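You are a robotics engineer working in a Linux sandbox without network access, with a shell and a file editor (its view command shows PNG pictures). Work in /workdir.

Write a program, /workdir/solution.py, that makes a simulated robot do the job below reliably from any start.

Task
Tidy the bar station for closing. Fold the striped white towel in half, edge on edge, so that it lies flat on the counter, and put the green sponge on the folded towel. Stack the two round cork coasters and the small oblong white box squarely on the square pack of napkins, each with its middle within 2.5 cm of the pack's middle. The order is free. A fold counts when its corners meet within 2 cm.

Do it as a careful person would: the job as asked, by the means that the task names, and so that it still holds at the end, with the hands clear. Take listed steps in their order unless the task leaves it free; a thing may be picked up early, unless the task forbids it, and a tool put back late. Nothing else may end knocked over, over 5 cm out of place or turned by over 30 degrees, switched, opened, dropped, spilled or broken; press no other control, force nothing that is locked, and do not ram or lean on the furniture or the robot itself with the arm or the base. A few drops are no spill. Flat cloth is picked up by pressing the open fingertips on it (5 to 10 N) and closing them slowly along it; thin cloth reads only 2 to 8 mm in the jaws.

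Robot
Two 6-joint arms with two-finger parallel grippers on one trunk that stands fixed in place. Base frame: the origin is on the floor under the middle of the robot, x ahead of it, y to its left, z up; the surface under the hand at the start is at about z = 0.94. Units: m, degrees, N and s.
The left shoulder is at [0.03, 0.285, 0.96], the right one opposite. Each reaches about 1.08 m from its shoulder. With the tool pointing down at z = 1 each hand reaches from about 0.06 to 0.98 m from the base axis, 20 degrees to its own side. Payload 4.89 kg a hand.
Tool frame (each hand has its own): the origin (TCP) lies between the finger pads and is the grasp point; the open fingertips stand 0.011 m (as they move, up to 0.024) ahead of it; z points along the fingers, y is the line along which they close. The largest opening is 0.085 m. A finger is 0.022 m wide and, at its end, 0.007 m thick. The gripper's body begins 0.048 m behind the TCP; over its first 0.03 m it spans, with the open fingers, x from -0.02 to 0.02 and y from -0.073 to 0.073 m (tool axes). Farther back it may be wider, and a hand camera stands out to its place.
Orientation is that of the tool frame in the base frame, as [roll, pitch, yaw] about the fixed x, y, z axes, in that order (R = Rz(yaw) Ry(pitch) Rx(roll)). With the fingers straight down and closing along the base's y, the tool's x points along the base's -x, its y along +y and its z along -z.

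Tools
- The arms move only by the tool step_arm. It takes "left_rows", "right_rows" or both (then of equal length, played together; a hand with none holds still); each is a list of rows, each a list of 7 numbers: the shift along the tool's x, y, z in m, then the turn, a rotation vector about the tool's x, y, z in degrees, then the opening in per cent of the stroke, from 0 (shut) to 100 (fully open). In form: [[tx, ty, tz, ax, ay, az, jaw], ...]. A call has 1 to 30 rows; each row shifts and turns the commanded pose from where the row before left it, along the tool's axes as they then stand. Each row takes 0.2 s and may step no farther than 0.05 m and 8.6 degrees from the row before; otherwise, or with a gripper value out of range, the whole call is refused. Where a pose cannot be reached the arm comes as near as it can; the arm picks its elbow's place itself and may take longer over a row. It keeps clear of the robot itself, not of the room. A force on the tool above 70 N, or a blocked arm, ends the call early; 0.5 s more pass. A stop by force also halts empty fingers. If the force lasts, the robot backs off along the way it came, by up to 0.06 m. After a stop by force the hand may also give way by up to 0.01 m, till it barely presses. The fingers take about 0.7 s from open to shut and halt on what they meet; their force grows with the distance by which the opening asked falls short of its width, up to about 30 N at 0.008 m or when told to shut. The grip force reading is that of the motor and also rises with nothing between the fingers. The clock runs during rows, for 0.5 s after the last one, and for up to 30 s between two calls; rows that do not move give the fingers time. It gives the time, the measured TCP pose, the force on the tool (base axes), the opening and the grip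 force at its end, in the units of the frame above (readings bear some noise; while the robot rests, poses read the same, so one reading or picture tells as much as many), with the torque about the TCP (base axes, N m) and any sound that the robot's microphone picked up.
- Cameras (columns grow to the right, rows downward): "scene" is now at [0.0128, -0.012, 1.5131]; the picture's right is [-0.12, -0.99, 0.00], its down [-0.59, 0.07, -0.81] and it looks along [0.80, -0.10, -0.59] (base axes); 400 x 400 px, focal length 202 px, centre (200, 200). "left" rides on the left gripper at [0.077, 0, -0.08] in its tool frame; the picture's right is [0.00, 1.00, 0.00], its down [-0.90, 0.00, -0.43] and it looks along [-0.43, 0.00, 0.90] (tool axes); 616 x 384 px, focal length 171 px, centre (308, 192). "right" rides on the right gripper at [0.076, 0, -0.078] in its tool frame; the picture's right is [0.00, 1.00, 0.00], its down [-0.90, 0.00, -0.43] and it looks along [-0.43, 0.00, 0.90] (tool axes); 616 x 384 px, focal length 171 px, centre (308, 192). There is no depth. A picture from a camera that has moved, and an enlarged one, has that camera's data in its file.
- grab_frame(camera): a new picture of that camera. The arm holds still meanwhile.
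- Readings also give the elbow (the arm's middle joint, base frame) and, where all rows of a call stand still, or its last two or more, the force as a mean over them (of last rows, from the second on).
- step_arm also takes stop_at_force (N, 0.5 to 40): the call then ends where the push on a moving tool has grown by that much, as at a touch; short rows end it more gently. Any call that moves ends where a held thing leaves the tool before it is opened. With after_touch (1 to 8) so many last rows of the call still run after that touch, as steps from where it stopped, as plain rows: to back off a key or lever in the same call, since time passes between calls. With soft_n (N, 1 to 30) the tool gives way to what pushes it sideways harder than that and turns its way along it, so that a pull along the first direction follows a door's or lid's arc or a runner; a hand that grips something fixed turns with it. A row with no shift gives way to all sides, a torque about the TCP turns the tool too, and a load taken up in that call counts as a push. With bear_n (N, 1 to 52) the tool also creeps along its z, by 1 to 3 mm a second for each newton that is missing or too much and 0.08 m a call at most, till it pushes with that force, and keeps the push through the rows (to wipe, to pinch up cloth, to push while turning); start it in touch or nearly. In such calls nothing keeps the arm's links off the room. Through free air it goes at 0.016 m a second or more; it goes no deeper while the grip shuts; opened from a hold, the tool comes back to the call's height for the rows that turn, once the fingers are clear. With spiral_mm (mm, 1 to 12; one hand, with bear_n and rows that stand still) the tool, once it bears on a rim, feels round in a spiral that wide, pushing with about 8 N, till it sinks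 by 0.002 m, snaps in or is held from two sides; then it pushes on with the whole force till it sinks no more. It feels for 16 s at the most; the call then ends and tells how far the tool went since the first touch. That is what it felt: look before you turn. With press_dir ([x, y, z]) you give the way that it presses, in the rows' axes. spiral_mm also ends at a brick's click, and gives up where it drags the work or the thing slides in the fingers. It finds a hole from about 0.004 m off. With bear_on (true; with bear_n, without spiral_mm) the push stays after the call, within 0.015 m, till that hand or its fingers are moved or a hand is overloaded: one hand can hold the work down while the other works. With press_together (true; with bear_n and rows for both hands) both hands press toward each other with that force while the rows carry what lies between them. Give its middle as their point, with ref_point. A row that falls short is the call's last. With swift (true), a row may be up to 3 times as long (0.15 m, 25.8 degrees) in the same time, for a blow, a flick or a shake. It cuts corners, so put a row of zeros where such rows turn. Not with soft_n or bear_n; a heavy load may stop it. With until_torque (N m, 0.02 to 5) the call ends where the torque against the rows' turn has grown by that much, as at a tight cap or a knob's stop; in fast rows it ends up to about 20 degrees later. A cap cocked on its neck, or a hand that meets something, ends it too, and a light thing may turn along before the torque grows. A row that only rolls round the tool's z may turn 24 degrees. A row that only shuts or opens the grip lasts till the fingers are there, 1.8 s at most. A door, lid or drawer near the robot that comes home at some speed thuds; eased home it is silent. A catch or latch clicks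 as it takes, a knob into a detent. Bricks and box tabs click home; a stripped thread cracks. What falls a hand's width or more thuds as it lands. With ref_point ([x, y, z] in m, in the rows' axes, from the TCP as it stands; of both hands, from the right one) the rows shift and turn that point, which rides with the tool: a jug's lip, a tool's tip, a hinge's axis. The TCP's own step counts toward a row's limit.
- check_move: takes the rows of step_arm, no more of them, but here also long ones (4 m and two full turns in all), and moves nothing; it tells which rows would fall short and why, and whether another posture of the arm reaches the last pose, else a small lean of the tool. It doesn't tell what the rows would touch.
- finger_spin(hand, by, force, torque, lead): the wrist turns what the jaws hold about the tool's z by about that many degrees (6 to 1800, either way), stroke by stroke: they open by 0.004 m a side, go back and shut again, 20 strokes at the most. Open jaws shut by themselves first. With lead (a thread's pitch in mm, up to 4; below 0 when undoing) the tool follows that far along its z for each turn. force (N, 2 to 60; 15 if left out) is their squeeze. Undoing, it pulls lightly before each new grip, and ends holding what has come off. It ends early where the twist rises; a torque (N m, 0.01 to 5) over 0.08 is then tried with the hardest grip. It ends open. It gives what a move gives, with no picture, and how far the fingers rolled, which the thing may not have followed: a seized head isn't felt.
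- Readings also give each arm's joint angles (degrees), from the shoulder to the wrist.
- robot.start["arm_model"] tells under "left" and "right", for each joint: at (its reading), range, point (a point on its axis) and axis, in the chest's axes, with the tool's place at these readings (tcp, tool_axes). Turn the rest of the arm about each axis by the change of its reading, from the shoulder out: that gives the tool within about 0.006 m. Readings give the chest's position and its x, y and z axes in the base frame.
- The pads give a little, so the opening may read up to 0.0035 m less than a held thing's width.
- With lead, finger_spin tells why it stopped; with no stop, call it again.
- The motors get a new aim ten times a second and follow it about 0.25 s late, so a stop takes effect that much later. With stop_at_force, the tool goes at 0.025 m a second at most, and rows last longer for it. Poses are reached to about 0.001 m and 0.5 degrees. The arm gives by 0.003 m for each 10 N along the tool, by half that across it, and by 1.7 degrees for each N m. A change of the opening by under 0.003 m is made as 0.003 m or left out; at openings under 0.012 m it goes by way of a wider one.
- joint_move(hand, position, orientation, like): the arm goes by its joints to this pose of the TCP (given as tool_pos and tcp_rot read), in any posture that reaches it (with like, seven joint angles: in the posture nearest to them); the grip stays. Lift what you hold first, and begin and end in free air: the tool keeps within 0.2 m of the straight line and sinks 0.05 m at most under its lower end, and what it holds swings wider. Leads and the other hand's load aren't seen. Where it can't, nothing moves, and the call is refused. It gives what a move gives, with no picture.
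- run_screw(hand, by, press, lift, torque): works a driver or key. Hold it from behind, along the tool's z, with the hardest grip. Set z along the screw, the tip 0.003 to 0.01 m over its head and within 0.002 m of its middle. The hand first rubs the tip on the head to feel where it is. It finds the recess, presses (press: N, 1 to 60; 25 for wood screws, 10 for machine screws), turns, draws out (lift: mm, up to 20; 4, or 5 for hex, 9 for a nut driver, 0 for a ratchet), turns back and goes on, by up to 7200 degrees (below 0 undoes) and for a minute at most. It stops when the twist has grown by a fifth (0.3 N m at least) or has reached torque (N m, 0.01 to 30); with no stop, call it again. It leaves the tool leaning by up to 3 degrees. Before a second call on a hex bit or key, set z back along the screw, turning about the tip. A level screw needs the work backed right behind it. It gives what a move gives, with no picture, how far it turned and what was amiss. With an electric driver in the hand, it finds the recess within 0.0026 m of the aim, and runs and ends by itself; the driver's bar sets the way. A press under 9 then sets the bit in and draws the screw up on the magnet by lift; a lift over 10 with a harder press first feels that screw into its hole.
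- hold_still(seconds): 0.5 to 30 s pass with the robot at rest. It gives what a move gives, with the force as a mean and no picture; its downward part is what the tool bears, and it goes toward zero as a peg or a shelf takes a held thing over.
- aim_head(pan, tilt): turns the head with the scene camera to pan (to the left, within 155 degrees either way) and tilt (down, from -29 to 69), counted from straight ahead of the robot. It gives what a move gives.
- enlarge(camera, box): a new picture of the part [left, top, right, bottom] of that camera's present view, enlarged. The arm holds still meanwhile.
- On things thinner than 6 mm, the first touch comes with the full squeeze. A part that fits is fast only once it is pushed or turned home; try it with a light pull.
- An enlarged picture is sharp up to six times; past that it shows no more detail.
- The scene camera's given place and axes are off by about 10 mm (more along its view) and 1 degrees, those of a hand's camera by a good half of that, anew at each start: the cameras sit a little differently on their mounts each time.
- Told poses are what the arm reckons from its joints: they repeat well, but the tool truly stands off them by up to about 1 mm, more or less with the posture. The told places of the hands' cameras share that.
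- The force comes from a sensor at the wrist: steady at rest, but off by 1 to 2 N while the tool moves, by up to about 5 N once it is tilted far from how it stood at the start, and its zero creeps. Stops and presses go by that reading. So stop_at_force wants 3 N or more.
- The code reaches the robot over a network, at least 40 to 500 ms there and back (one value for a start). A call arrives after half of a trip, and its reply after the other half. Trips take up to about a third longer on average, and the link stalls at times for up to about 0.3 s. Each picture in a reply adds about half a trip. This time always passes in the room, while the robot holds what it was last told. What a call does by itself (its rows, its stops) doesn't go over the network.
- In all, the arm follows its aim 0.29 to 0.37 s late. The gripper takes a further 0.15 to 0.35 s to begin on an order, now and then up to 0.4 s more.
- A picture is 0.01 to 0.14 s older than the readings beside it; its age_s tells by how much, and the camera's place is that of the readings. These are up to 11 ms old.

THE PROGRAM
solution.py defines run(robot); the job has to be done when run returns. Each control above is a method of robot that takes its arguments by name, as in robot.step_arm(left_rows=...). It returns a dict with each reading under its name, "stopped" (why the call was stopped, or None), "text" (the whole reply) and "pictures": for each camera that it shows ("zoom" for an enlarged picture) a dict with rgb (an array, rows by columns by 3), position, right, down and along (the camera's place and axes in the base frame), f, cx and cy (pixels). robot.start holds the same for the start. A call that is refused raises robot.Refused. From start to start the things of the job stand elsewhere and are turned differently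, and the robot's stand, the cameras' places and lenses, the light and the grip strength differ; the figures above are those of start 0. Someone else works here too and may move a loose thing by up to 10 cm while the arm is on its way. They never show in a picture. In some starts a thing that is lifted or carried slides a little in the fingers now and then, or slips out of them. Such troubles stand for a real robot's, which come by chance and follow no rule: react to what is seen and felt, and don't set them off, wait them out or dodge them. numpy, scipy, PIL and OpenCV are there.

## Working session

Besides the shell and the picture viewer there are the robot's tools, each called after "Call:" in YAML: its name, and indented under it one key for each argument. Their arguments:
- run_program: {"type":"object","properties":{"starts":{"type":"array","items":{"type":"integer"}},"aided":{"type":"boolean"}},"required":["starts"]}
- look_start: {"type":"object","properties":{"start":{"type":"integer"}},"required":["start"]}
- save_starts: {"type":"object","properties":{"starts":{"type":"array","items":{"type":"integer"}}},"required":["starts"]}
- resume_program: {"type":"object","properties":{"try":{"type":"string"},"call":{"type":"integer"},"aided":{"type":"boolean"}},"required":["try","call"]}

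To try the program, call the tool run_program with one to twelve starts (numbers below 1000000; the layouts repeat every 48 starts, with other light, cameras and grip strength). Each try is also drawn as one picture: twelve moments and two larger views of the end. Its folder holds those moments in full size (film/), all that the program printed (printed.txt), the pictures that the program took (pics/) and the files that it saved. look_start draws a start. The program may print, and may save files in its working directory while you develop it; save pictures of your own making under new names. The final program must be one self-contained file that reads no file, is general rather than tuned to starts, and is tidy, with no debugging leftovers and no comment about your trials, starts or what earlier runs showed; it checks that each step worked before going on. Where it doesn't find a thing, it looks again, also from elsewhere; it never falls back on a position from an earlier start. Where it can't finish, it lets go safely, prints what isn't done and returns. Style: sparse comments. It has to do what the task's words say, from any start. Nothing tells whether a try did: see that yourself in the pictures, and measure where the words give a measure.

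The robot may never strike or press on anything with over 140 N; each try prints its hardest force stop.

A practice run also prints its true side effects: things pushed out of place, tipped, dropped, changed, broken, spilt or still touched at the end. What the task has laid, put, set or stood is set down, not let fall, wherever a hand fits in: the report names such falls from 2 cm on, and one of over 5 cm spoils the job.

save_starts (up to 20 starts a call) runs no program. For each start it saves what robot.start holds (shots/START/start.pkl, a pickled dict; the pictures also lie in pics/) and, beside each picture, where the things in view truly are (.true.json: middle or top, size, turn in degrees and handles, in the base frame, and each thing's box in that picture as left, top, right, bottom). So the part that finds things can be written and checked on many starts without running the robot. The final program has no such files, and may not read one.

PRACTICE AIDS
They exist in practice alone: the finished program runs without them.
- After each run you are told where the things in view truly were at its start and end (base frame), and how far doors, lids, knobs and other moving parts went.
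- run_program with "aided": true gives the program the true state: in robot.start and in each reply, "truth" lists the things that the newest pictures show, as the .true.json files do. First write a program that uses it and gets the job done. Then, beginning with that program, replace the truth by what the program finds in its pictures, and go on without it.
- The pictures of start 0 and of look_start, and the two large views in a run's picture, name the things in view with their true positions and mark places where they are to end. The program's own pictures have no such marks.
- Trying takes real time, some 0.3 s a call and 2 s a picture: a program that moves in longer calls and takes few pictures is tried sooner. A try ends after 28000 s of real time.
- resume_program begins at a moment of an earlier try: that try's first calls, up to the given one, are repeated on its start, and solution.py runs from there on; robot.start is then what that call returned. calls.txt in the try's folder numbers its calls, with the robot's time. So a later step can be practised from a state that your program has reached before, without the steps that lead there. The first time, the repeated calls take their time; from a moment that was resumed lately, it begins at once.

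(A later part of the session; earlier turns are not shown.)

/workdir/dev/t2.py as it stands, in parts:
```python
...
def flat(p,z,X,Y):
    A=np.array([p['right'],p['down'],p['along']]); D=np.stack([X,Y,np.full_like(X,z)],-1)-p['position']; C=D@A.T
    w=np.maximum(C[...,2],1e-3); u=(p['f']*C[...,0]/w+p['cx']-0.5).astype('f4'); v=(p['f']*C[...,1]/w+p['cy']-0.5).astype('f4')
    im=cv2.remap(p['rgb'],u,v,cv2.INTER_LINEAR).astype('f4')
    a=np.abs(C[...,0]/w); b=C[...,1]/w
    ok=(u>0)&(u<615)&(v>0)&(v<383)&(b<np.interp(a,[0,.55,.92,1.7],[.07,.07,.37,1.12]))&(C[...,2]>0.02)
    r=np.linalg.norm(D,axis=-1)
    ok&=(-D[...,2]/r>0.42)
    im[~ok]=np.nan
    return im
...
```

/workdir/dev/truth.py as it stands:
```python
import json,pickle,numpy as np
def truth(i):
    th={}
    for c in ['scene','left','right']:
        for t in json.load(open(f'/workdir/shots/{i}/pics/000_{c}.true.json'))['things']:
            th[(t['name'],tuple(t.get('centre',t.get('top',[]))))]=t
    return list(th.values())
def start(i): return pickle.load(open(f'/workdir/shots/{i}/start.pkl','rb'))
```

View /workdir/m1.png

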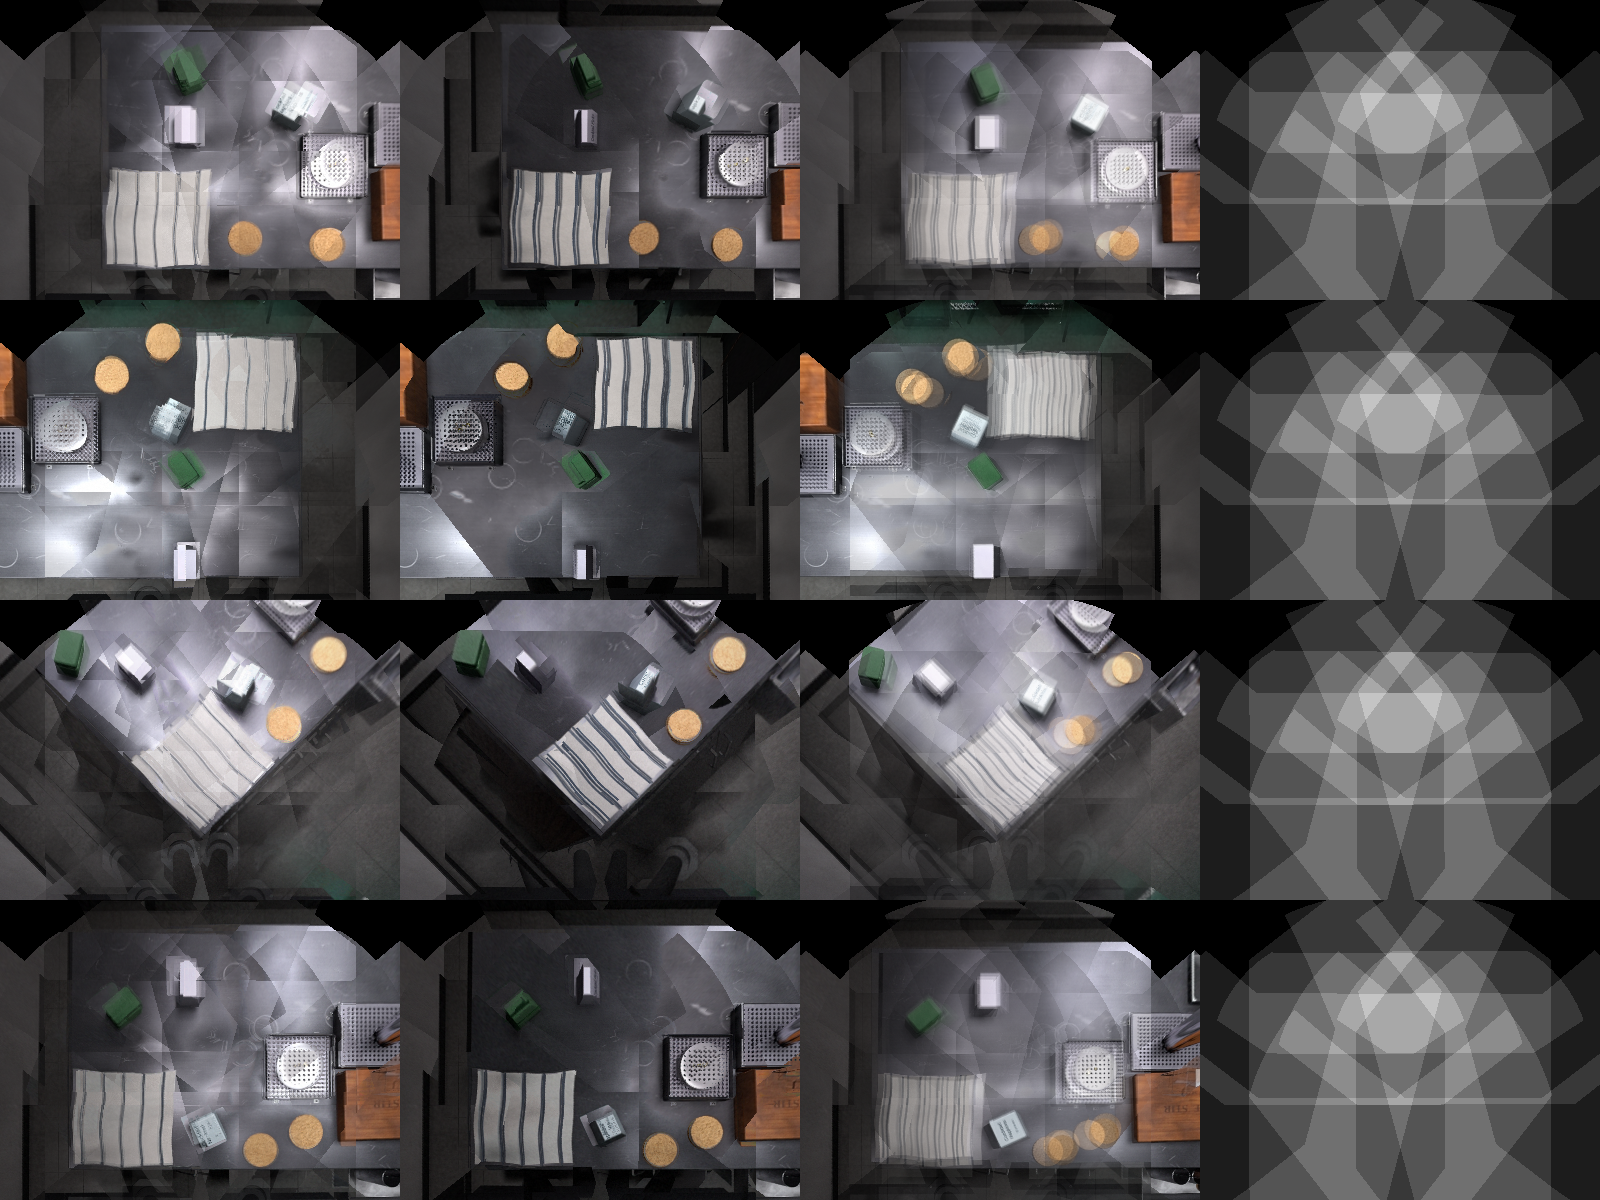

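```bash
cd /workdir/dev; cat > p1_core.py <<'E'
"""Close the bar station: fold the towel, put the sponge on it, stack coasters and box on the napkins."""
import itertools
from dataclasses import dataclass, replace

import cv2
import numpy as np
from scipy import ndimage, optimize
from scipy.spatial.transform import Rotation

HANDS = ("left", "right")
SIDE = {"left": 1, "right": -1}
OTHER = {"left": "right", "right": "left"}
UP = np.array([0.0, 0.0, 1.0])
COUNTER = 0.94
STROKE = 0.085
SIZE = {"coaster": (0.1, 0.1, 0.006), "pack": (0.085, 0.085, 0.04), "box": (0.1, 0.06, 0.03),
        "sponge": (0.09, 0.06, 0.031), "corner": (0.03, 0.03, 0.002)}


class Trouble(Exception):
    """A step did not go as planned."""


# ---------------------------------------------------------------- geometry

def norm(v):
    return float(np.linalg.norm(v))


def unit(v):
    return np.asarray(v, float) / max(norm(v), 1e-9)


def heading(deg):
    return np.array([np.cos(np.radians(deg)), np.sin(np.radians(deg))])


def bearing(v):
    return float(np.degrees(np.arctan2(v[1], v[0])))


def wrap(deg, period=360):
    return (deg + period / 2) % period - period / 2


def at(xy, z):
    return np.array([xy[0], xy[1], z], float)


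def spin(deg):
    c, s = heading(deg)
    return np.array([[c, -s], [s, c]])


def rotation(vector_deg):
    return cv2.Rodrigues(np.radians(np.asarray(vector_deg, float)))[0]


def attitude(yaw, lean=0.0, toward=0.0):
    """Fingers down with the camera behind the bearing `yaw`, then the tips leant toward the bearing `toward`."""
    c, s = heading(yaw)
    x, y = lean * heading(toward)
    return rotation([y, -x, 0]) @ np.array([[-c, -s, 0], [-s, c, 0], [0, 0, -1]])


def tip_length(jaw):
    return float(np.interp(jaw, [0, 25, 50, 75, 100], [0.0237, 0.0242, 0.0221, 0.0182, 0.011]))


def cuboid(xs, ys, zs):
    return np.array(list(itertools.product(xs, ys, zs)))


def fingertips(jaw):
    half = STROKE * jaw / 200
    return cuboid((-0.011, 0.011), (-half - 0.005, -half, half, half + 0.005), (tip_length(jaw),))


def gripper_parts(jaw):
    """Convex parts of the gripper in its tool frame, each given by its corners."""
    half, tip = STROKE * jaw / 200, tip_length(jaw)
    parts = [cuboid((-0.03, 0.03), (-0.04, 0.04), (-0.056, -0.075))]
    for s in (-1, 1):
        knuckle = cuboid((-0.016, 0.016), (s * half, s * (half + 0.025)), (tip - 0.045,))
        parts.append(np.vstack([cuboid((-0.011, 0.011), (s * half, s * (half + 0.007)), (tip,)), knuckle]))
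        parts.append(np.vstack([knuckle, cuboid((-0.02, 0.02), (s * 0.01, s * (0.063 + half / 4)), (-0.06, -0.078))]))
    return parts


@dataclass
class Thing:
    kind: str
    xy: np.ndarray
    yaw: float = 0.0
    foot: float = COUNTER

    @property
    def top(self):
        return self.foot + SIZE[self.kind][2]

    def outside(self, points):
        """Distance of points from the footprint, below zero within it."""
        local = (np.asarray(points)[..., :2] - self.xy) @ spin(self.yaw)
        half = np.array(SIZE[self.kind][:2]) / 2
        if self.kind == "coaster":
            return np.linalg.norm(local, axis=-1) - half[0]
        over = np.abs(local) - half
        return np.linalg.norm(np.maximum(over, 0), axis=-1) + np.minimum(over.max(axis=-1), 0)

    def outline(self, count=12):
        """Points along the edge and their outward normals."""
        if self.kind == "coaster":
            normals = heading(np.arange(4 * count) * 90 / count).T
            return self.xy + normals * SIZE["coaster"][0] / 2, normals
        half = np.array(SIZE[self.kind][:2]) / 2
        if self.kind == "corner":
            sides, along, centre = ((-1, 0), (0, -1)), np.linspace(-0.8, 1, count), half
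        else:
            sides, along, centre = ((1, 0), (0, 1), (-1, 0), (0, -1)), np.linspace(-0.85, 0.85, count), 0
        normals = np.repeat(np.array(sides, float), count, axis=0)
        points = centre + half * (normals + np.abs(normals[:, ::-1]) * np.tile(along, len(sides))[:, None])
        return self.xy + points @ spin(self.yaw).T, normals @ spin(self.yaw).T


class Arm:
    """Closed-form model of one arm with its elbow up."""

    def __init__(self, start, hand):
        model = start["arm_model"][hand]
        points, axes = np.array(model["point"]), np.array(model["axis"])
        self.side = SIDE[hand]
        self.base = points[0] + start["chest position"]
        self.upper, self.fore = (norm(np.cross(points[b] - points[a], axes[1])) for a, b in ((1, 3), (3, 4)))
        self.offset = abs((points[6] - points[0]) @ axes[1])
        self.neck = abs((points[6] - points[5]) @ axes[5])
        self.tool = abs((model["tcp"] - points[5]) @ axes[6])

    def solve(self, p, R):
        """Reach to spare, angle of the last joint, and the chain of links from the TCP to the shoulder."""
        wrist = p - self.tool * R[:, 2]
        d = wrist - self.base
        azimuth = np.arctan2(d[1], d[0]) + self.side * np.arcsin(min(1, self.offset / norm(d[:2])))
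        out = np.array([np.cos(azimuth), np.sin(azimuth), 0])
        across = np.array([-out[1], out[0], 0])
        neck = unit(out * -R[2, 2] + UP * (R[:, 2] @ out))
        second = wrist - self.neck * neck
        first = second + self.side * self.offset * across
        u, v = (first - self.base) @ out, first[2] - self.base[2]
        span = np.hypot(u, v)
        rise = np.arctan2(v, u) + np.arccos(np.clip((self.upper ** 2 + span ** 2 - self.fore ** 2) / (2 * self.upper * span), -1, 1))
        elbow = self.base + self.upper * (np.cos(rise) * out + np.sin(rise) * UP)
        roll = np.degrees(np.arctan2(-R[:, 1] @ neck, -R[:, 0] @ neck))
        return self.upper + self.fore - span, roll, np.array([p - 0.07 * R[:, 2], wrist, second, first, elbow])

    def spheres(self, p, R):
        """Centres and radii of balls that cover the arm from the gripper's body to the elbow."""
        chain = self.solve(p, R)[2]
        steps = [np.linspace(a, b, n, endpoint=False) for a, b, n in zip(chain, chain[1:], (5, 2, 3, 8))]
        centres = np.vstack(steps + [p + R @ [0.075, 0, -0.09]])
        return centres, np.array([0.042] * 5 + [0.05] * 2 + [0.055] * 11 + [0.03])

    def radial(self, xy):
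        return bearing(np.asarray(xy)[:2] - self.base[:2])
E
cat > p2_vision.py <<'E'


# ---------------------------------------------------------------- vision

class Grid:
    """A raster over the counter whose first index runs along x."""

    def __init__(self, low, high, step):
        self.low, self.step = np.array(low, float), step
        self.xy = np.stack(np.meshgrid(*(np.arange(a, b, step) for a, b in zip(low, high)), indexing="ij"), axis=-1)

    def index(self, points):
        return (np.asarray(points)[..., :2] - self.low) / self.step

    def read(self, raster, points):
        i = np.rint(self.index(points)).astype(int)
        return raster[np.clip(i[..., 0], 0, raster.shape[0] - 1), np.clip(i[..., 1], 0, raster.shape[1] - 1)]


AREA = Grid((0.27, -0.66), (1.26, 0.66), 0.003)


class View:
    """One picture of a hand camera. `error` is that camera's mounting error, shared among its pictures."""

    def __init__(self, picture, hand, error):
        self.hand, self.error = hand, error
        self.told = np.array(picture["position"]), np.array([picture[k] for k in ("right", "down", "along")])
        self.focal, self.centre = picture["f"], np.array([picture["cx"], picture["cy"]]) - 0.5
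        rgb = picture["rgb"].astype(np.float32)
        grey = rgb.mean(axis=2)
        neutral = (grey > 50) & (grey < 230) & (np.ptp(rgb, axis=2) < 0.25 * grey)
        if neutral.sum() > 500:
            rgb /= np.median(rgb[neutral] / grey[neutral, None], axis=0)
        self.rgb = rgb
        self.clear = np.ones(grey.shape, np.uint8)
        self.clear[[0, 1, -2, -1]] = self.clear[:, [0, 1, -2, -1]] = 0

    def pose(self, error=None):
        error = self.error if error is None else error
        return self.told[0] + error[:3] @ self.told[1], rotation(error[3:]) @ self.told[1]

    def project(self, points):
        position, axes = self.pose()
        local = (points - position) @ axes.T
        return self.centre + self.focal * local[..., :2] / np.maximum(local[..., 2:], 1e-3), local[..., 2]

    def on_plane(self, pixel, z, error=None):
        position, axes = self.pose(error)
        ray = np.append((pixel - self.centre) / self.focal, 1) @ axes
        return (position + ray * (z - position[2]) / ray[2])[:2]

    def blur(self, points):
        """How much of the counter one pixel covers there."""
        position, axes = self.pose()
        d = points - position
        depth = np.maximum(d @ axes[2], 1e-3)
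        return np.sqrt(depth ** 3 / np.abs(d[..., 2])) / self.focal + 4e-4 * (np.linalg.norm(d, axis=-1) / d[..., 2]) ** 2

    def hide_hull(self, corners):
        pixels = np.clip(self.project(corners)[0], -3000, 3000).astype(np.int32)
        hull = cv2.convexHull(pixels)
        cv2.fillConvexPoly(self.clear, hull, 0)
        cv2.polylines(self.clear, [hull], True, 0, 17)

    def hide_balls(self, centres, radii):
        pixels, depths = self.project(centres)
        for pixel, depth, radius in zip(pixels, depths, radii):
            if depth > 0.05:
                stretch = np.hypot(1, norm(pixel - self.centre) / self.focal)
                cv2.circle(self.clear, tuple(map(int, pixel)), int(1.1 * stretch * self.focal * radius / depth), 0, -1)

    def flat(self, grid, z):
        """The picture as seen from above on the plane z, and where it is valid."""
        points = np.dstack([grid.xy, np.full(grid.xy.shape[:2], z)])
        pixels, depth = self.project(points)
        pixels = np.clip(pixels, -10, 3000).astype(np.float32)
        d = self.pose()[0] - points
        valid = (cv2.remap(self.clear, pixels, None, cv2.INTER_NEAREST) > 0) & (depth > 0.02)
        valid &= d[..., 2] > 0.4 * np.linalg.norm(d, axis=-1)
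        return cv2.remap(self.rgb, pixels, None, cv2.INTER_LINEAR, borderMode=cv2.BORDER_REPLICATE), valid


def likeness(kind, rgb):
    """How much each pixel's colour is that of the kind of thing, from 0 to about 1."""
    r, g, b = np.moveaxis(rgb, -1, 0)
    total = r + g + b + 30
    if kind == "coaster":
        return np.clip((r - b) / total / 0.14, 0, 1) * np.clip((g / (r + 1) - 0.58) / 0.1, 0, 1) * np.clip(total / 250, 0, 1)
    if kind == "sponge":
        return np.clip((g - np.maximum(r, b)) / total / 0.11, 0, 1)
    return np.minimum(np.minimum(r, g), b) / 200


def mosaic(views, z, feature, rank=0.3):
    """A low quantile of the feature over the views: glare moves from view to view and drops out."""
    layers = []
    for view in views:
        rgb, valid = view.flat(AREA, z)
        layers.append(np.where(valid, feature(rgb), np.inf))
    layers = np.sort(layers, axis=0)
    count = np.isfinite(layers).sum(axis=0)
    picked = np.take_along_axis(layers, (rank * np.maximum(count - 1, 0) + 0.5).astype(int)[None], axis=0)[0]
    return np.where(count > 0, picked, 0).astype(np.float32), count


def turns(kind):
    return {"coaster": [0], "pack": range(0, 90, 10)}.get(kind, range(0, 180, 10))


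def candidates(views, kind, foot, allowed):
    """Places where a patch of the thing's shape and colour stands out, best first."""
    image, count = mosaic(views, foot + SIZE[kind][2], lambda rgb: likeness(kind, rgb))
    image = cv2.GaussianBlur(image, (0, 0), 1)
    near = Grid((-0.081, -0.081), (0.082, 0.082), AREA.step).xy
    scores = []
    for yaw in turns(kind):
        outside = Thing(kind, np.zeros(2), yaw).outside(near)
        inner, ring = (outside < -0.003) & (outside > -0.016), (outside > 0.003) & (outside < 0.018)
        sectors = np.rint(np.degrees(np.arctan2(near[..., 1], near[..., 0])) / 90 - yaw / 90) % 4
        steps = [cv2.filter2D(image, -1, (inner & q) / (inner & q).sum() - (ring & q) / (ring & q).sum())
                 for q in (sectors == k for k in range(4))]
        scores.append(np.mean(steps, axis=0) + np.min(steps, axis=0))
    best, which = np.max(scores, axis=0), np.argmax(scores, axis=0)
    best[(count == 0) | ~allowed] = 0
    peaks = np.argwhere((best == ndimage.maximum_filter(best, 13)) & (best > 0.12))
    peaks = sorted(map(tuple, peaks), key=lambda i: -best[i])[:5]
    return [Thing(kind, AREA.xy[i], turns(kind)[which[i]], foot) for i in peaks]


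def fit(view, thing, reach, covers=()):
    """Fit the thing's outline in one view; gives the fitted thing and how well its edges show, or None."""
    white = thing.kind not in ("coaster", "sponge")
    camera = view.pose()[0]
    margin = norm(SIZE[thing.kind][:2]) * 0.75 + reach + 0.05
    grid = Grid(thing.xy - margin, thing.xy + margin, 0.001)
    rgb, valid = view.flat(grid, thing.top)
    if not grid.read(ndimage.maximum_filter(valid[::4, ::4], 25).repeat(4, 0).repeat(4, 1), thing.xy):
        return None
    for cover in covers:
        for z in (cover.foot, cover.top):
            valid &= cover.outside(camera[:2] + (grid.xy - camera[:2]) * (camera[2] - z) / (camera[2] - thing.top)) > 0.003
    image = cv2.GaussianBlur(likeness(thing.kind, rgb), (0, 0), 1.2)
    span = int(reach / grid.step)
    shifts = np.moveaxis(np.mgrid[-span:span + 1, -span:span + 1], 0, -1)[:, :, None] * grid.step
    tries = [0] if thing.kind == "coaster" else np.arange(-3, 4) * (4 if reach > 0.008 or thing.kind == "corner" else 1.5)
    scores = []
    for turn in tries:
        points, normals = replace(thing, yaw=thing.yaw + turn).outline()
        if not white:
            facing = ((camera[:2] - points) * normals).sum(axis=1) > 0
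            points[facing] += (camera[:2] - points[facing]) * (thing.top - thing.foot) / (camera[2] - thing.foot)
        inner, outer = (points + shifts + side * 0.002 * normals for side in (-1, 1))
        seen = grid.read(valid, inner) & grid.read(valid, outer)
        step = grid.read(image, inner) - grid.read(image, outer)
        edge = np.abs(step) / (np.abs(step) + 0.15) * np.where(step > 0, 1, 0.6 * white)
        if white:
            deep = grid.read(image, points + shifts - 0.005 * normals)
            uneven = np.abs(deep - np.median(deep, axis=-1, keepdims=True))
            edge = edge - 0.7 * uneven / (uneven + 0.4)
        share = seen.mean(axis=-1)
        needed = 0.25 if covers else 0.9 if thing.kind == "corner" else 0.7
        scores.append(np.where(share >= needed, (edge * seen).mean(axis=-1) / np.maximum(share, 0.01), -1))
    scores = np.array(scores)
    k, i, j = np.unravel_index(scores.argmax(), scores.shape)
    if scores[k, i, j] < 0 or scores[k, max(i - 1, 0):i + 2, max(j - 1, 0):j + 2].min() == -1:
        return None
    weight = np.maximum(scores - 0.95 * scores[k, i, j], 0)
    k_mean, i_mean, j_mean = ndimage.center_of_mass(weight)
    moved = replace(thing, xy=thing.xy + (np.array([i_mean, j_mean]) - span) * grid.step,
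                    yaw=thing.yaw + np.interp(k_mean, range(len(tries)), tries))
    return moved, float(scores[k, i, j])


def refine(views, thing, reach=0.014, covers=()):
    """Agree the thing's place among the views; gives it, its support and the single fits."""
    fits = [(view, *found) for view in views if (found := fit(view, thing, reach, covers))]
    if not fits:
        return thing, 0.0, []
    xy, yaw = np.array([f[1].xy for f in fits]), np.array([f[1].yaw for f in fits])
    score = np.array([f[2] for f in fits]) + 1e-6
    sharp = np.array([1 / (f[0].blur(at(thing.xy, thing.top)) + 0.001) for f in fits])
    weight = score ** 3 * sharp ** 2
    agree = 1 / (1 + (np.linalg.norm(xy[:, None] - xy, axis=-1) / (0.6 * reach)) ** 4)
    weight *= agree[np.argmax(agree @ weight)]
    thing = replace(thing, xy=np.average(xy, axis=0, weights=weight), yaw=np.average(yaw, weights=weight))
    return thing, float(np.average(score, weights=sharp * (0.1 + score))), fits


def calibrate(marks, errors):
    """Set the cameras' mounting errors so that all views agree on the marks, each a thing with its fits."""
    sights = [(k, view, view.project(at(found.xy, found.top))[0], found.top, score ** 2 / view.blur(at(found.xy, found.top)))
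              for k, (_, fits) in enumerate(marks) for view, found, score in fits if score > 0.3]
    spread = np.tile([0.004, 0.004, 0.004, 0.5, 0.5, 0.5], 2)

    def misfit(x):
        error, places = dict(zip(HANDS, (x[:12] * spread).reshape(2, 6))), x[12:].reshape(-1, 2) / 100
        return np.concatenate([x[:12]] + [3 * weight * (view.on_plane(pixel, z, error[view.hand]) - places[k])
                                          for k, view, pixel, z, weight in sights])

    x = np.concatenate([np.concatenate([errors[h] for h in HANDS]) / spread] + [thing.xy * 100 for thing, _ in marks])
    x = optimize.least_squares(misfit, x, loss="soft_l1", max_nfev=25).x
    for hand, error in zip(HANDS, (x[:12] * spread).reshape(2, 6)):
        errors[hand][:] = error
E
cat > lib.py <<'E'
import pickle,glob,json,warnings,time
for f in ('p1_core','p2_vision'): exec(compile(open(f'/workdir/dev/{f}.py').read(),f'/workdir/dev/{f}.py','exec'))
from truth import truth,start
np.set_printoptions(precision=4,suppress=True,linewidth=170)
NAMES={'coaster':'coaster','napkin pack':'pack','cocktail pick box':'box','sponge':'sponge'}
def pose_of(st,h): return np.array(st[h+'_tool_pos']),Rotation.from_euler('xyz',st[h+'_tcp_rot'],degrees=True).as_matrix()
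def mkviews(s,L):
    S=start(s); arms={h:Arm(S,h) for h in HANDS}; errors={h:np.zeros(6) for h in HANDS}; V=[]
    for l in L:
        h=l['hand']; v=View(l['pic'],h,errors[h]); p,R=pose_of(l['state'],h)
        for part in gripper_parts(min(100,l['state'][h+'_grip_width']/STROKE*100)): v.hide_hull(p+part@R.T)
        v.hide_balls(*arms[OTHER[h]].spheres(*pose_of(l['state'],OTHER[h])))
        V.append(v)
    return V,errors
def true_things(T):
    out=[]
    for t in T:
        if t['name'] in NAMES:
            k=NAMES[t['name']]
            if k=='sponge':
                c=np.array(t['corners'])[:,:2]; e=max(c[1]-c[0],c[2]-c[1],key=norm); yaw=bearing(e)
            else: yaw=t['yaw']+(90 if k=='box' else 0)
            out.append(Thing(k,np.array(t['centre'][:2]),yaw))
    return out
def true_towel(T): return np.array([t for t in T if t['name']=='bar towel'][0]['corners'])[:,:2]
SURV=(0,10,25,23,3,8,16,30,33,36,46,5)
def survey(s): return mkviews(s,pickle.load(open(f'/workdir/runs/010_start{s}/survey.pkl','rb')))
E
cat > t3.py <<'E'
from lib import *
ims=[]
for s in SURV:
    V,err=survey(s); T=true_things(truth(s)); t0=time.time()
    if s==23: T.append(Thing('sponge',np.array([1.03,0.385])))
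    o=f'{s}: '
    for kind in('coaster','sponge','pack','box'):
        o+=kind[:3]+'['
        for c in candidates(V,kind,COUNTER,np.ones(AREA.xy.shape[:2],bool)):
            c,sc,f=refine(V,c)
            d=min(norm(t.xy-c.xy) for t in T if t.kind==kind)
            o+=(f'*{sc:.2f}({d*1000:.0f}) ' if d<0.02 else f'{sc:.2f} ')
        o+='] '
    print(o,round(time.time()-t0))
    if s in(30,8):
        for v in V[1:4:2]: ims.append(np.where(v.clear[...,None]>0,v.rgb,v.rgb*0.7+[60,0,0]))
cv2.imwrite('../m1.png',np.vstack([np.hstack(ims[:2]),np.hstack(ims[2:])])[...,::-1].clip(0,255).astype('u1'))
E
python3 t3.py
```

```text
0: coa[*0.75(4) *0.74(3) 0.32 0.28 0.22 ] spo[*0.75(5) 0.37 0.19 0.23 0.31 ] pac[*0.50(17) 0.04 0.20 0.14 0.27 ] box[*0.59(8) 0.20 0.17 0.25 0.34 ]  5
10: coa[*0.78(3) *0.76(6) 0.33 0.26 0.31 ] spo[*0.71(3) 0.27 0.26 0.34 0.18 ] pac[*0.68(2) 0.00 0.30 0.20 0.39 ] box[*0.73(5) 0.11 0.12 0.31 0.32 ]  5
25: coa[*0.58(10) *0.59(13) 0.26 0.25 0.29 ] spo[*0.68(4) 0.31 0.19 0.25 0.17 ] pac[*0.71(1) 0.10 0.40 0.19 0.31 ] box[*0.75(5) 0.22 0.13 0.27 0.16 ]  5
23: coa[*0.78(4) *0.70(5) ] spo[*0.44(18) 0.15 0.19 ] pac[*0.52(15) 0.02 0.18 0.17 0.00 ] box[*0.69(15) 0.28 0.14 0.05 0.12 ]  4
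3: coa[*0.75(8) *0.78(5) 0.31 0.30 0.35 ] spo[*0.76(14) ] pac[*0.68(6) 0.13 0.24 0.08 0.06 ] box[*0.64(11) 0.13 0.19 0.07 0.30 ]  5
8: coa[*0.80(3) *0.79(2) 0.35 0.33 0.33 ] spo[*0.72(4) ] pac[*0.62(1) 0.13 0.28 0.09 0.23 ] box[*0.70(3) 0.14 0.07 0.14 0.26 ]  5
16: coa[*0.81(1) *0.81(0) 0.29 0.33 0.30 ] spo[*0.70(1) ] pac[*0.59(4) 0.03 0.23 0.26 0.24 ] box[*0.71(2) 0.12 0.17 0.08 0.30 ]  5
30: coa[*0.78(5) *0.82(6) 0.25 0.35 0.34 ] spo[*0.72(6) ] pac[0.08 *0.54(2) 0.00 0.03 0.23 ] box[*0.73(5) 0.12 0.08 0.26 0.13 ]  5
33: coa[*0.80(2) *0.81(4) 0.30 0.34 0.28 ] spo[0.26 *0.33(9) ] pac[*0.70(2) 0.03 0.00 0.08 0.37 ] box[*0.75(5) 0.00 0.26 0.23 0.32 ]  5
36: coa[*0.74(1) *0.74(7) 0.31 0.26 0.31 ] spo[*0.64(3) ] pac[*0.67(4) 0.05 0.32 0.22 0.08 ] box[*0.66(3) 0.15 0.05 0.21 0.24 ]  4
46: coa[*0.75(5) *0.75(4) 0.31 0.30 0.27 ] spo[*0.69(5) ] pac[*0.67(7) 0.02 0.05 0.04 0.04 ] box[*0.69(4) 0.29 0.17 0.06 0.06 ]  4
5: coa[*0.80(9) *0.69(9) 0.30 0.33 0.34 ] spo[*0.64(7) ] pac[*0.68(8) 0.03 0.07 0.23 0.39 ] box[*0.66(13) 0.25 0.12 0.02 0.13 ]  4
```

View /workdir/m1.png

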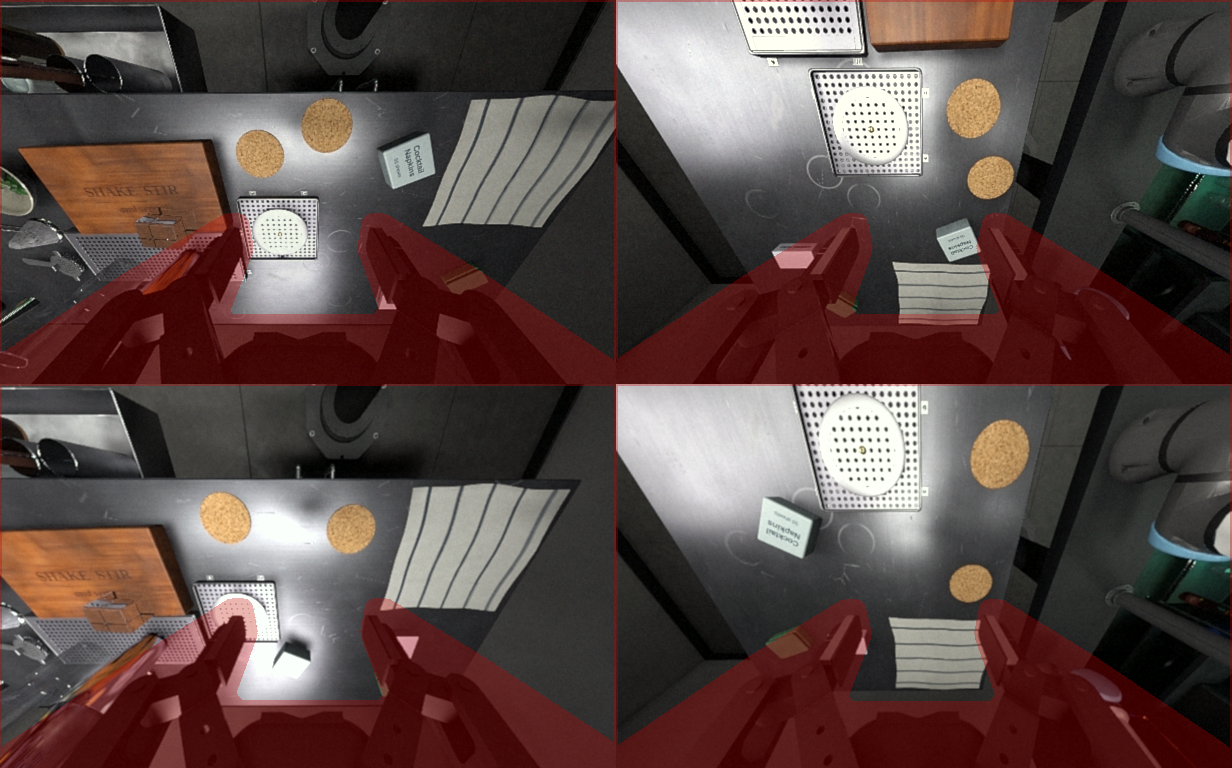

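```bash
cd /workdir; ls; ls dev; ls runs | tail -30; cat dev/p1_core.py
```

```text
dev
m1.png
m2.png
pics
runs
shots
solution.py
start0
summ.py
summ2.py
base.py
e1.py
e2.py
e3.py
e4.py
e5.py
e6.py
kin.py
lib.py
mont.py
others.py
p1_core.py
p2_vision.py
t1.py
t2.py
t3.py
truth.py
002_start1
005_start1
006_start1
007_start2
007_start5
007_start8
008_start1
009_start0
009_start5
010_start0
010_start10
010_start16
010_start23
010_start25
010_start3
010_start30
010_start33
010_start36
010_start46
010_start5
010_start8
"""Close the bar station: fold the towel, put the sponge on it, stack coasters and box on the napkins."""
import itertools
from dataclasses import dataclass, replace

import cv2
import numpy as np
from scipy import ndimage, optimize
from scipy.spatial.transform import Rotation

HANDS = ("left", "right")
SIDE = {"left": 1, "right": -1}
OTHER = {"left": "right", "right": "left"}
UP = np.array([0.0, 0.0, 1.0])
COUNTER = 0.94
STROKE = 0.085
SIZE = {"coaster": (0.1, 0.1, 0.006), "pack": (0.085, 0.085, 0.04), "box": (0.1, 0.06, 0.03),
        "sponge": (0.09, 0.06, 0.031), "corner": (0.03, 0.03, 0.002)}


class Trouble(Exception):
    """A step did not go as planned."""


# ---------------------------------------------------------------- geometry

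def norm(v):
    return float(np.linalg.norm(v))


def unit(v):
    return np.asarray(v, float) / max(norm(v), 1e-9)


def heading(deg):
    return np.array([np.cos(np.radians(deg)), np.sin(np.radians(deg))])


def bearing(v):
    return float(np.degrees(np.arctan2(v[1], v[0])))


def wrap(deg, period=360):
    return (deg + period / 2) % period - period / 2


def at(xy, z):
    return np.array([xy[0], xy[1], z], float)


def spin(deg):
    c, s = heading(deg)
    return np.array([[c, -s], [s, c]])


def rotation(vector_deg):
    return cv2.Rodrigues(np.radians(np.asarray(vector_deg, float)))[0]


def attitude(yaw, lean=0.0, toward=0.0):
    """Fingers down with the camera behind the bearing `yaw`, then the tips leant toward the bearing `toward`."""
    c, s = heading(yaw)
    x, y = lean * heading(toward)
    return rotation([y, -x, 0]) @ np.array([[-c, -s, 0], [-s, c, 0], [0, 0, -1]])


def tip_length(jaw):
    return float(np.interp(jaw, [0, 25, 50, 75, 100], [0.0237, 0.0242, 0.0221, 0.0182, 0.011]))


def cuboid(xs, ys, zs):
    return np.array(list(itertools.product(xs, ys, zs)))


def fingertips(jaw):
    half = STROKE * jaw / 200
    return cuboid((-0.011, 0.011), (-half - 0.005, -half, half, half + 0.005), (tip_length(jaw),))


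def gripper_parts(jaw):
    """Convex parts of the gripper in its tool frame, each given by its corners."""
    half, tip = STROKE * jaw / 200, tip_length(jaw)
    parts = [cuboid((-0.03, 0.03), (-0.04, 0.04), (-0.056, -0.075))]
    for s in (-1, 1):
        knuckle = cuboid((-0.016, 0.016), (s * half, s * (half + 0.025)), (tip - 0.045,))
        parts.append(np.vstack([cuboid((-0.011, 0.011), (s * half, s * (half + 0.007)), (tip,)), knuckle]))
        parts.append(np.vstack([knuckle, cuboid((-0.02, 0.02), (s * 0.01, s * (0.063 + half / 4)), (-0.06, -0.078))]))
    return parts


@dataclass
class Thing:
    kind: str
    xy: np.ndarray
    yaw: float = 0.0
    foot: float = COUNTER

    @property
    def top(self):
        return self.foot + SIZE[self.kind][2]

    def outside(self, points):
        """Distance of points from the footprint, below zero within it."""
        local = (np.asarray(points)[..., :2] - self.xy) @ spin(self.yaw)
        half = np.array(SIZE[self.kind][:2]) / 2
        if self.kind == "coaster":
            return np.linalg.norm(local, axis=-1) - half[0]
        over = np.abs(local) - half
        return np.linalg.norm(np.maximum(over, 0), axis=-1) + np.minimum(over.max(axis=-1), 0)

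    def outline(self, count=12):
        """Points along the edge and their outward normals."""
        if self.kind == "coaster":
            normals = heading(np.arange(4 * count) * 90 / count).T
            return self.xy + normals * SIZE["coaster"][0] / 2, normals
        half = np.array(SIZE[self.kind][:2]) / 2
        if self.kind == "corner":
            sides, along, centre = ((-1, 0), (0, -1)), np.linspace(-0.8, 1, count), half
        else:
            sides, along, centre = ((1, 0), (0, 1), (-1, 0), (0, -1)), np.linspace(-0.85, 0.85, count), 0
        normals = np.repeat(np.array(sides, float), count, axis=0)
        points = centre + half * (normals + np.abs(normals[:, ::-1]) * np.tile(along, len(sides))[:, None])
        return self.xy + points @ spin(self.yaw).T, normals @ spin(self.yaw).T


class Arm:
    """Closed-form model of one arm with its elbow up."""

    def __init__(self, start, hand):
        model = start["arm_model"][hand]
        points, axes = np.array(model["point"]), np.array(model["axis"])
        self.side = SIDE[hand]
        self.base = points[0] + start["chest position"]
        self.upper, self.fore = (norm(np.cross(points[b] - points[a], axes[1])) for a, b in ((1, 3), (3, 4)))
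        self.offset = abs((points[6] - points[0]) @ axes[1])
        self.neck = abs((points[6] - points[5]) @ axes[5])
        self.tool = abs((model["tcp"] - points[5]) @ axes[6])

    def solve(self, p, R):
        """Reach to spare, angle of the last joint, and the chain of links from the TCP to the shoulder."""
        wrist = p - self.tool * R[:, 2]
        d = wrist - self.base
        azimuth = np.arctan2(d[1], d[0]) + self.side * np.arcsin(min(1, self.offset / norm(d[:2])))
        out = np.array([np.cos(azimuth), np.sin(azimuth), 0])
        across = np.array([-out[1], out[0], 0])
        neck = unit(out * -R[2, 2] + UP * (R[:, 2] @ out))
        second = wrist - self.neck * neck
        first = second + self.side * self.offset * across
        u, v = (first - self.base) @ out, first[2] - self.base[2]
        span = np.hypot(u, v)
        rise = np.arctan2(v, u) + np.arccos(np.clip((self.upper ** 2 + span ** 2 - self.fore ** 2) / (2 * self.upper * span), -1, 1))
        elbow = self.base + self.upper * (np.cos(rise) * out + np.sin(rise) * UP)
        roll = np.degrees(np.arctan2(-R[:, 1] @ neck, -R[:, 0] @ neck))
        return self.upper + self.fore - span, roll, np.array([p - 0.07 * R[:, 2], wrist, second, first, elbow])

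    def spheres(self, p, R):
        """Centres and radii of balls that cover the arm from the gripper's body to the elbow."""
        chain = self.solve(p, R)[2]
        steps = [np.linspace(a, b, n, endpoint=False) for a, b, n in zip(chain, chain[1:], (5, 2, 3, 8))]
        centres = np.vstack(steps + [p + R @ [0.075, 0, -0.09]])
        return centres, np.array([0.042] * 5 + [0.05] * 2 + [0.055] * 11 + [0.03])

    def radial(self, xy):
        return bearing(np.asarray(xy)[:2] - self.base[:2])
```

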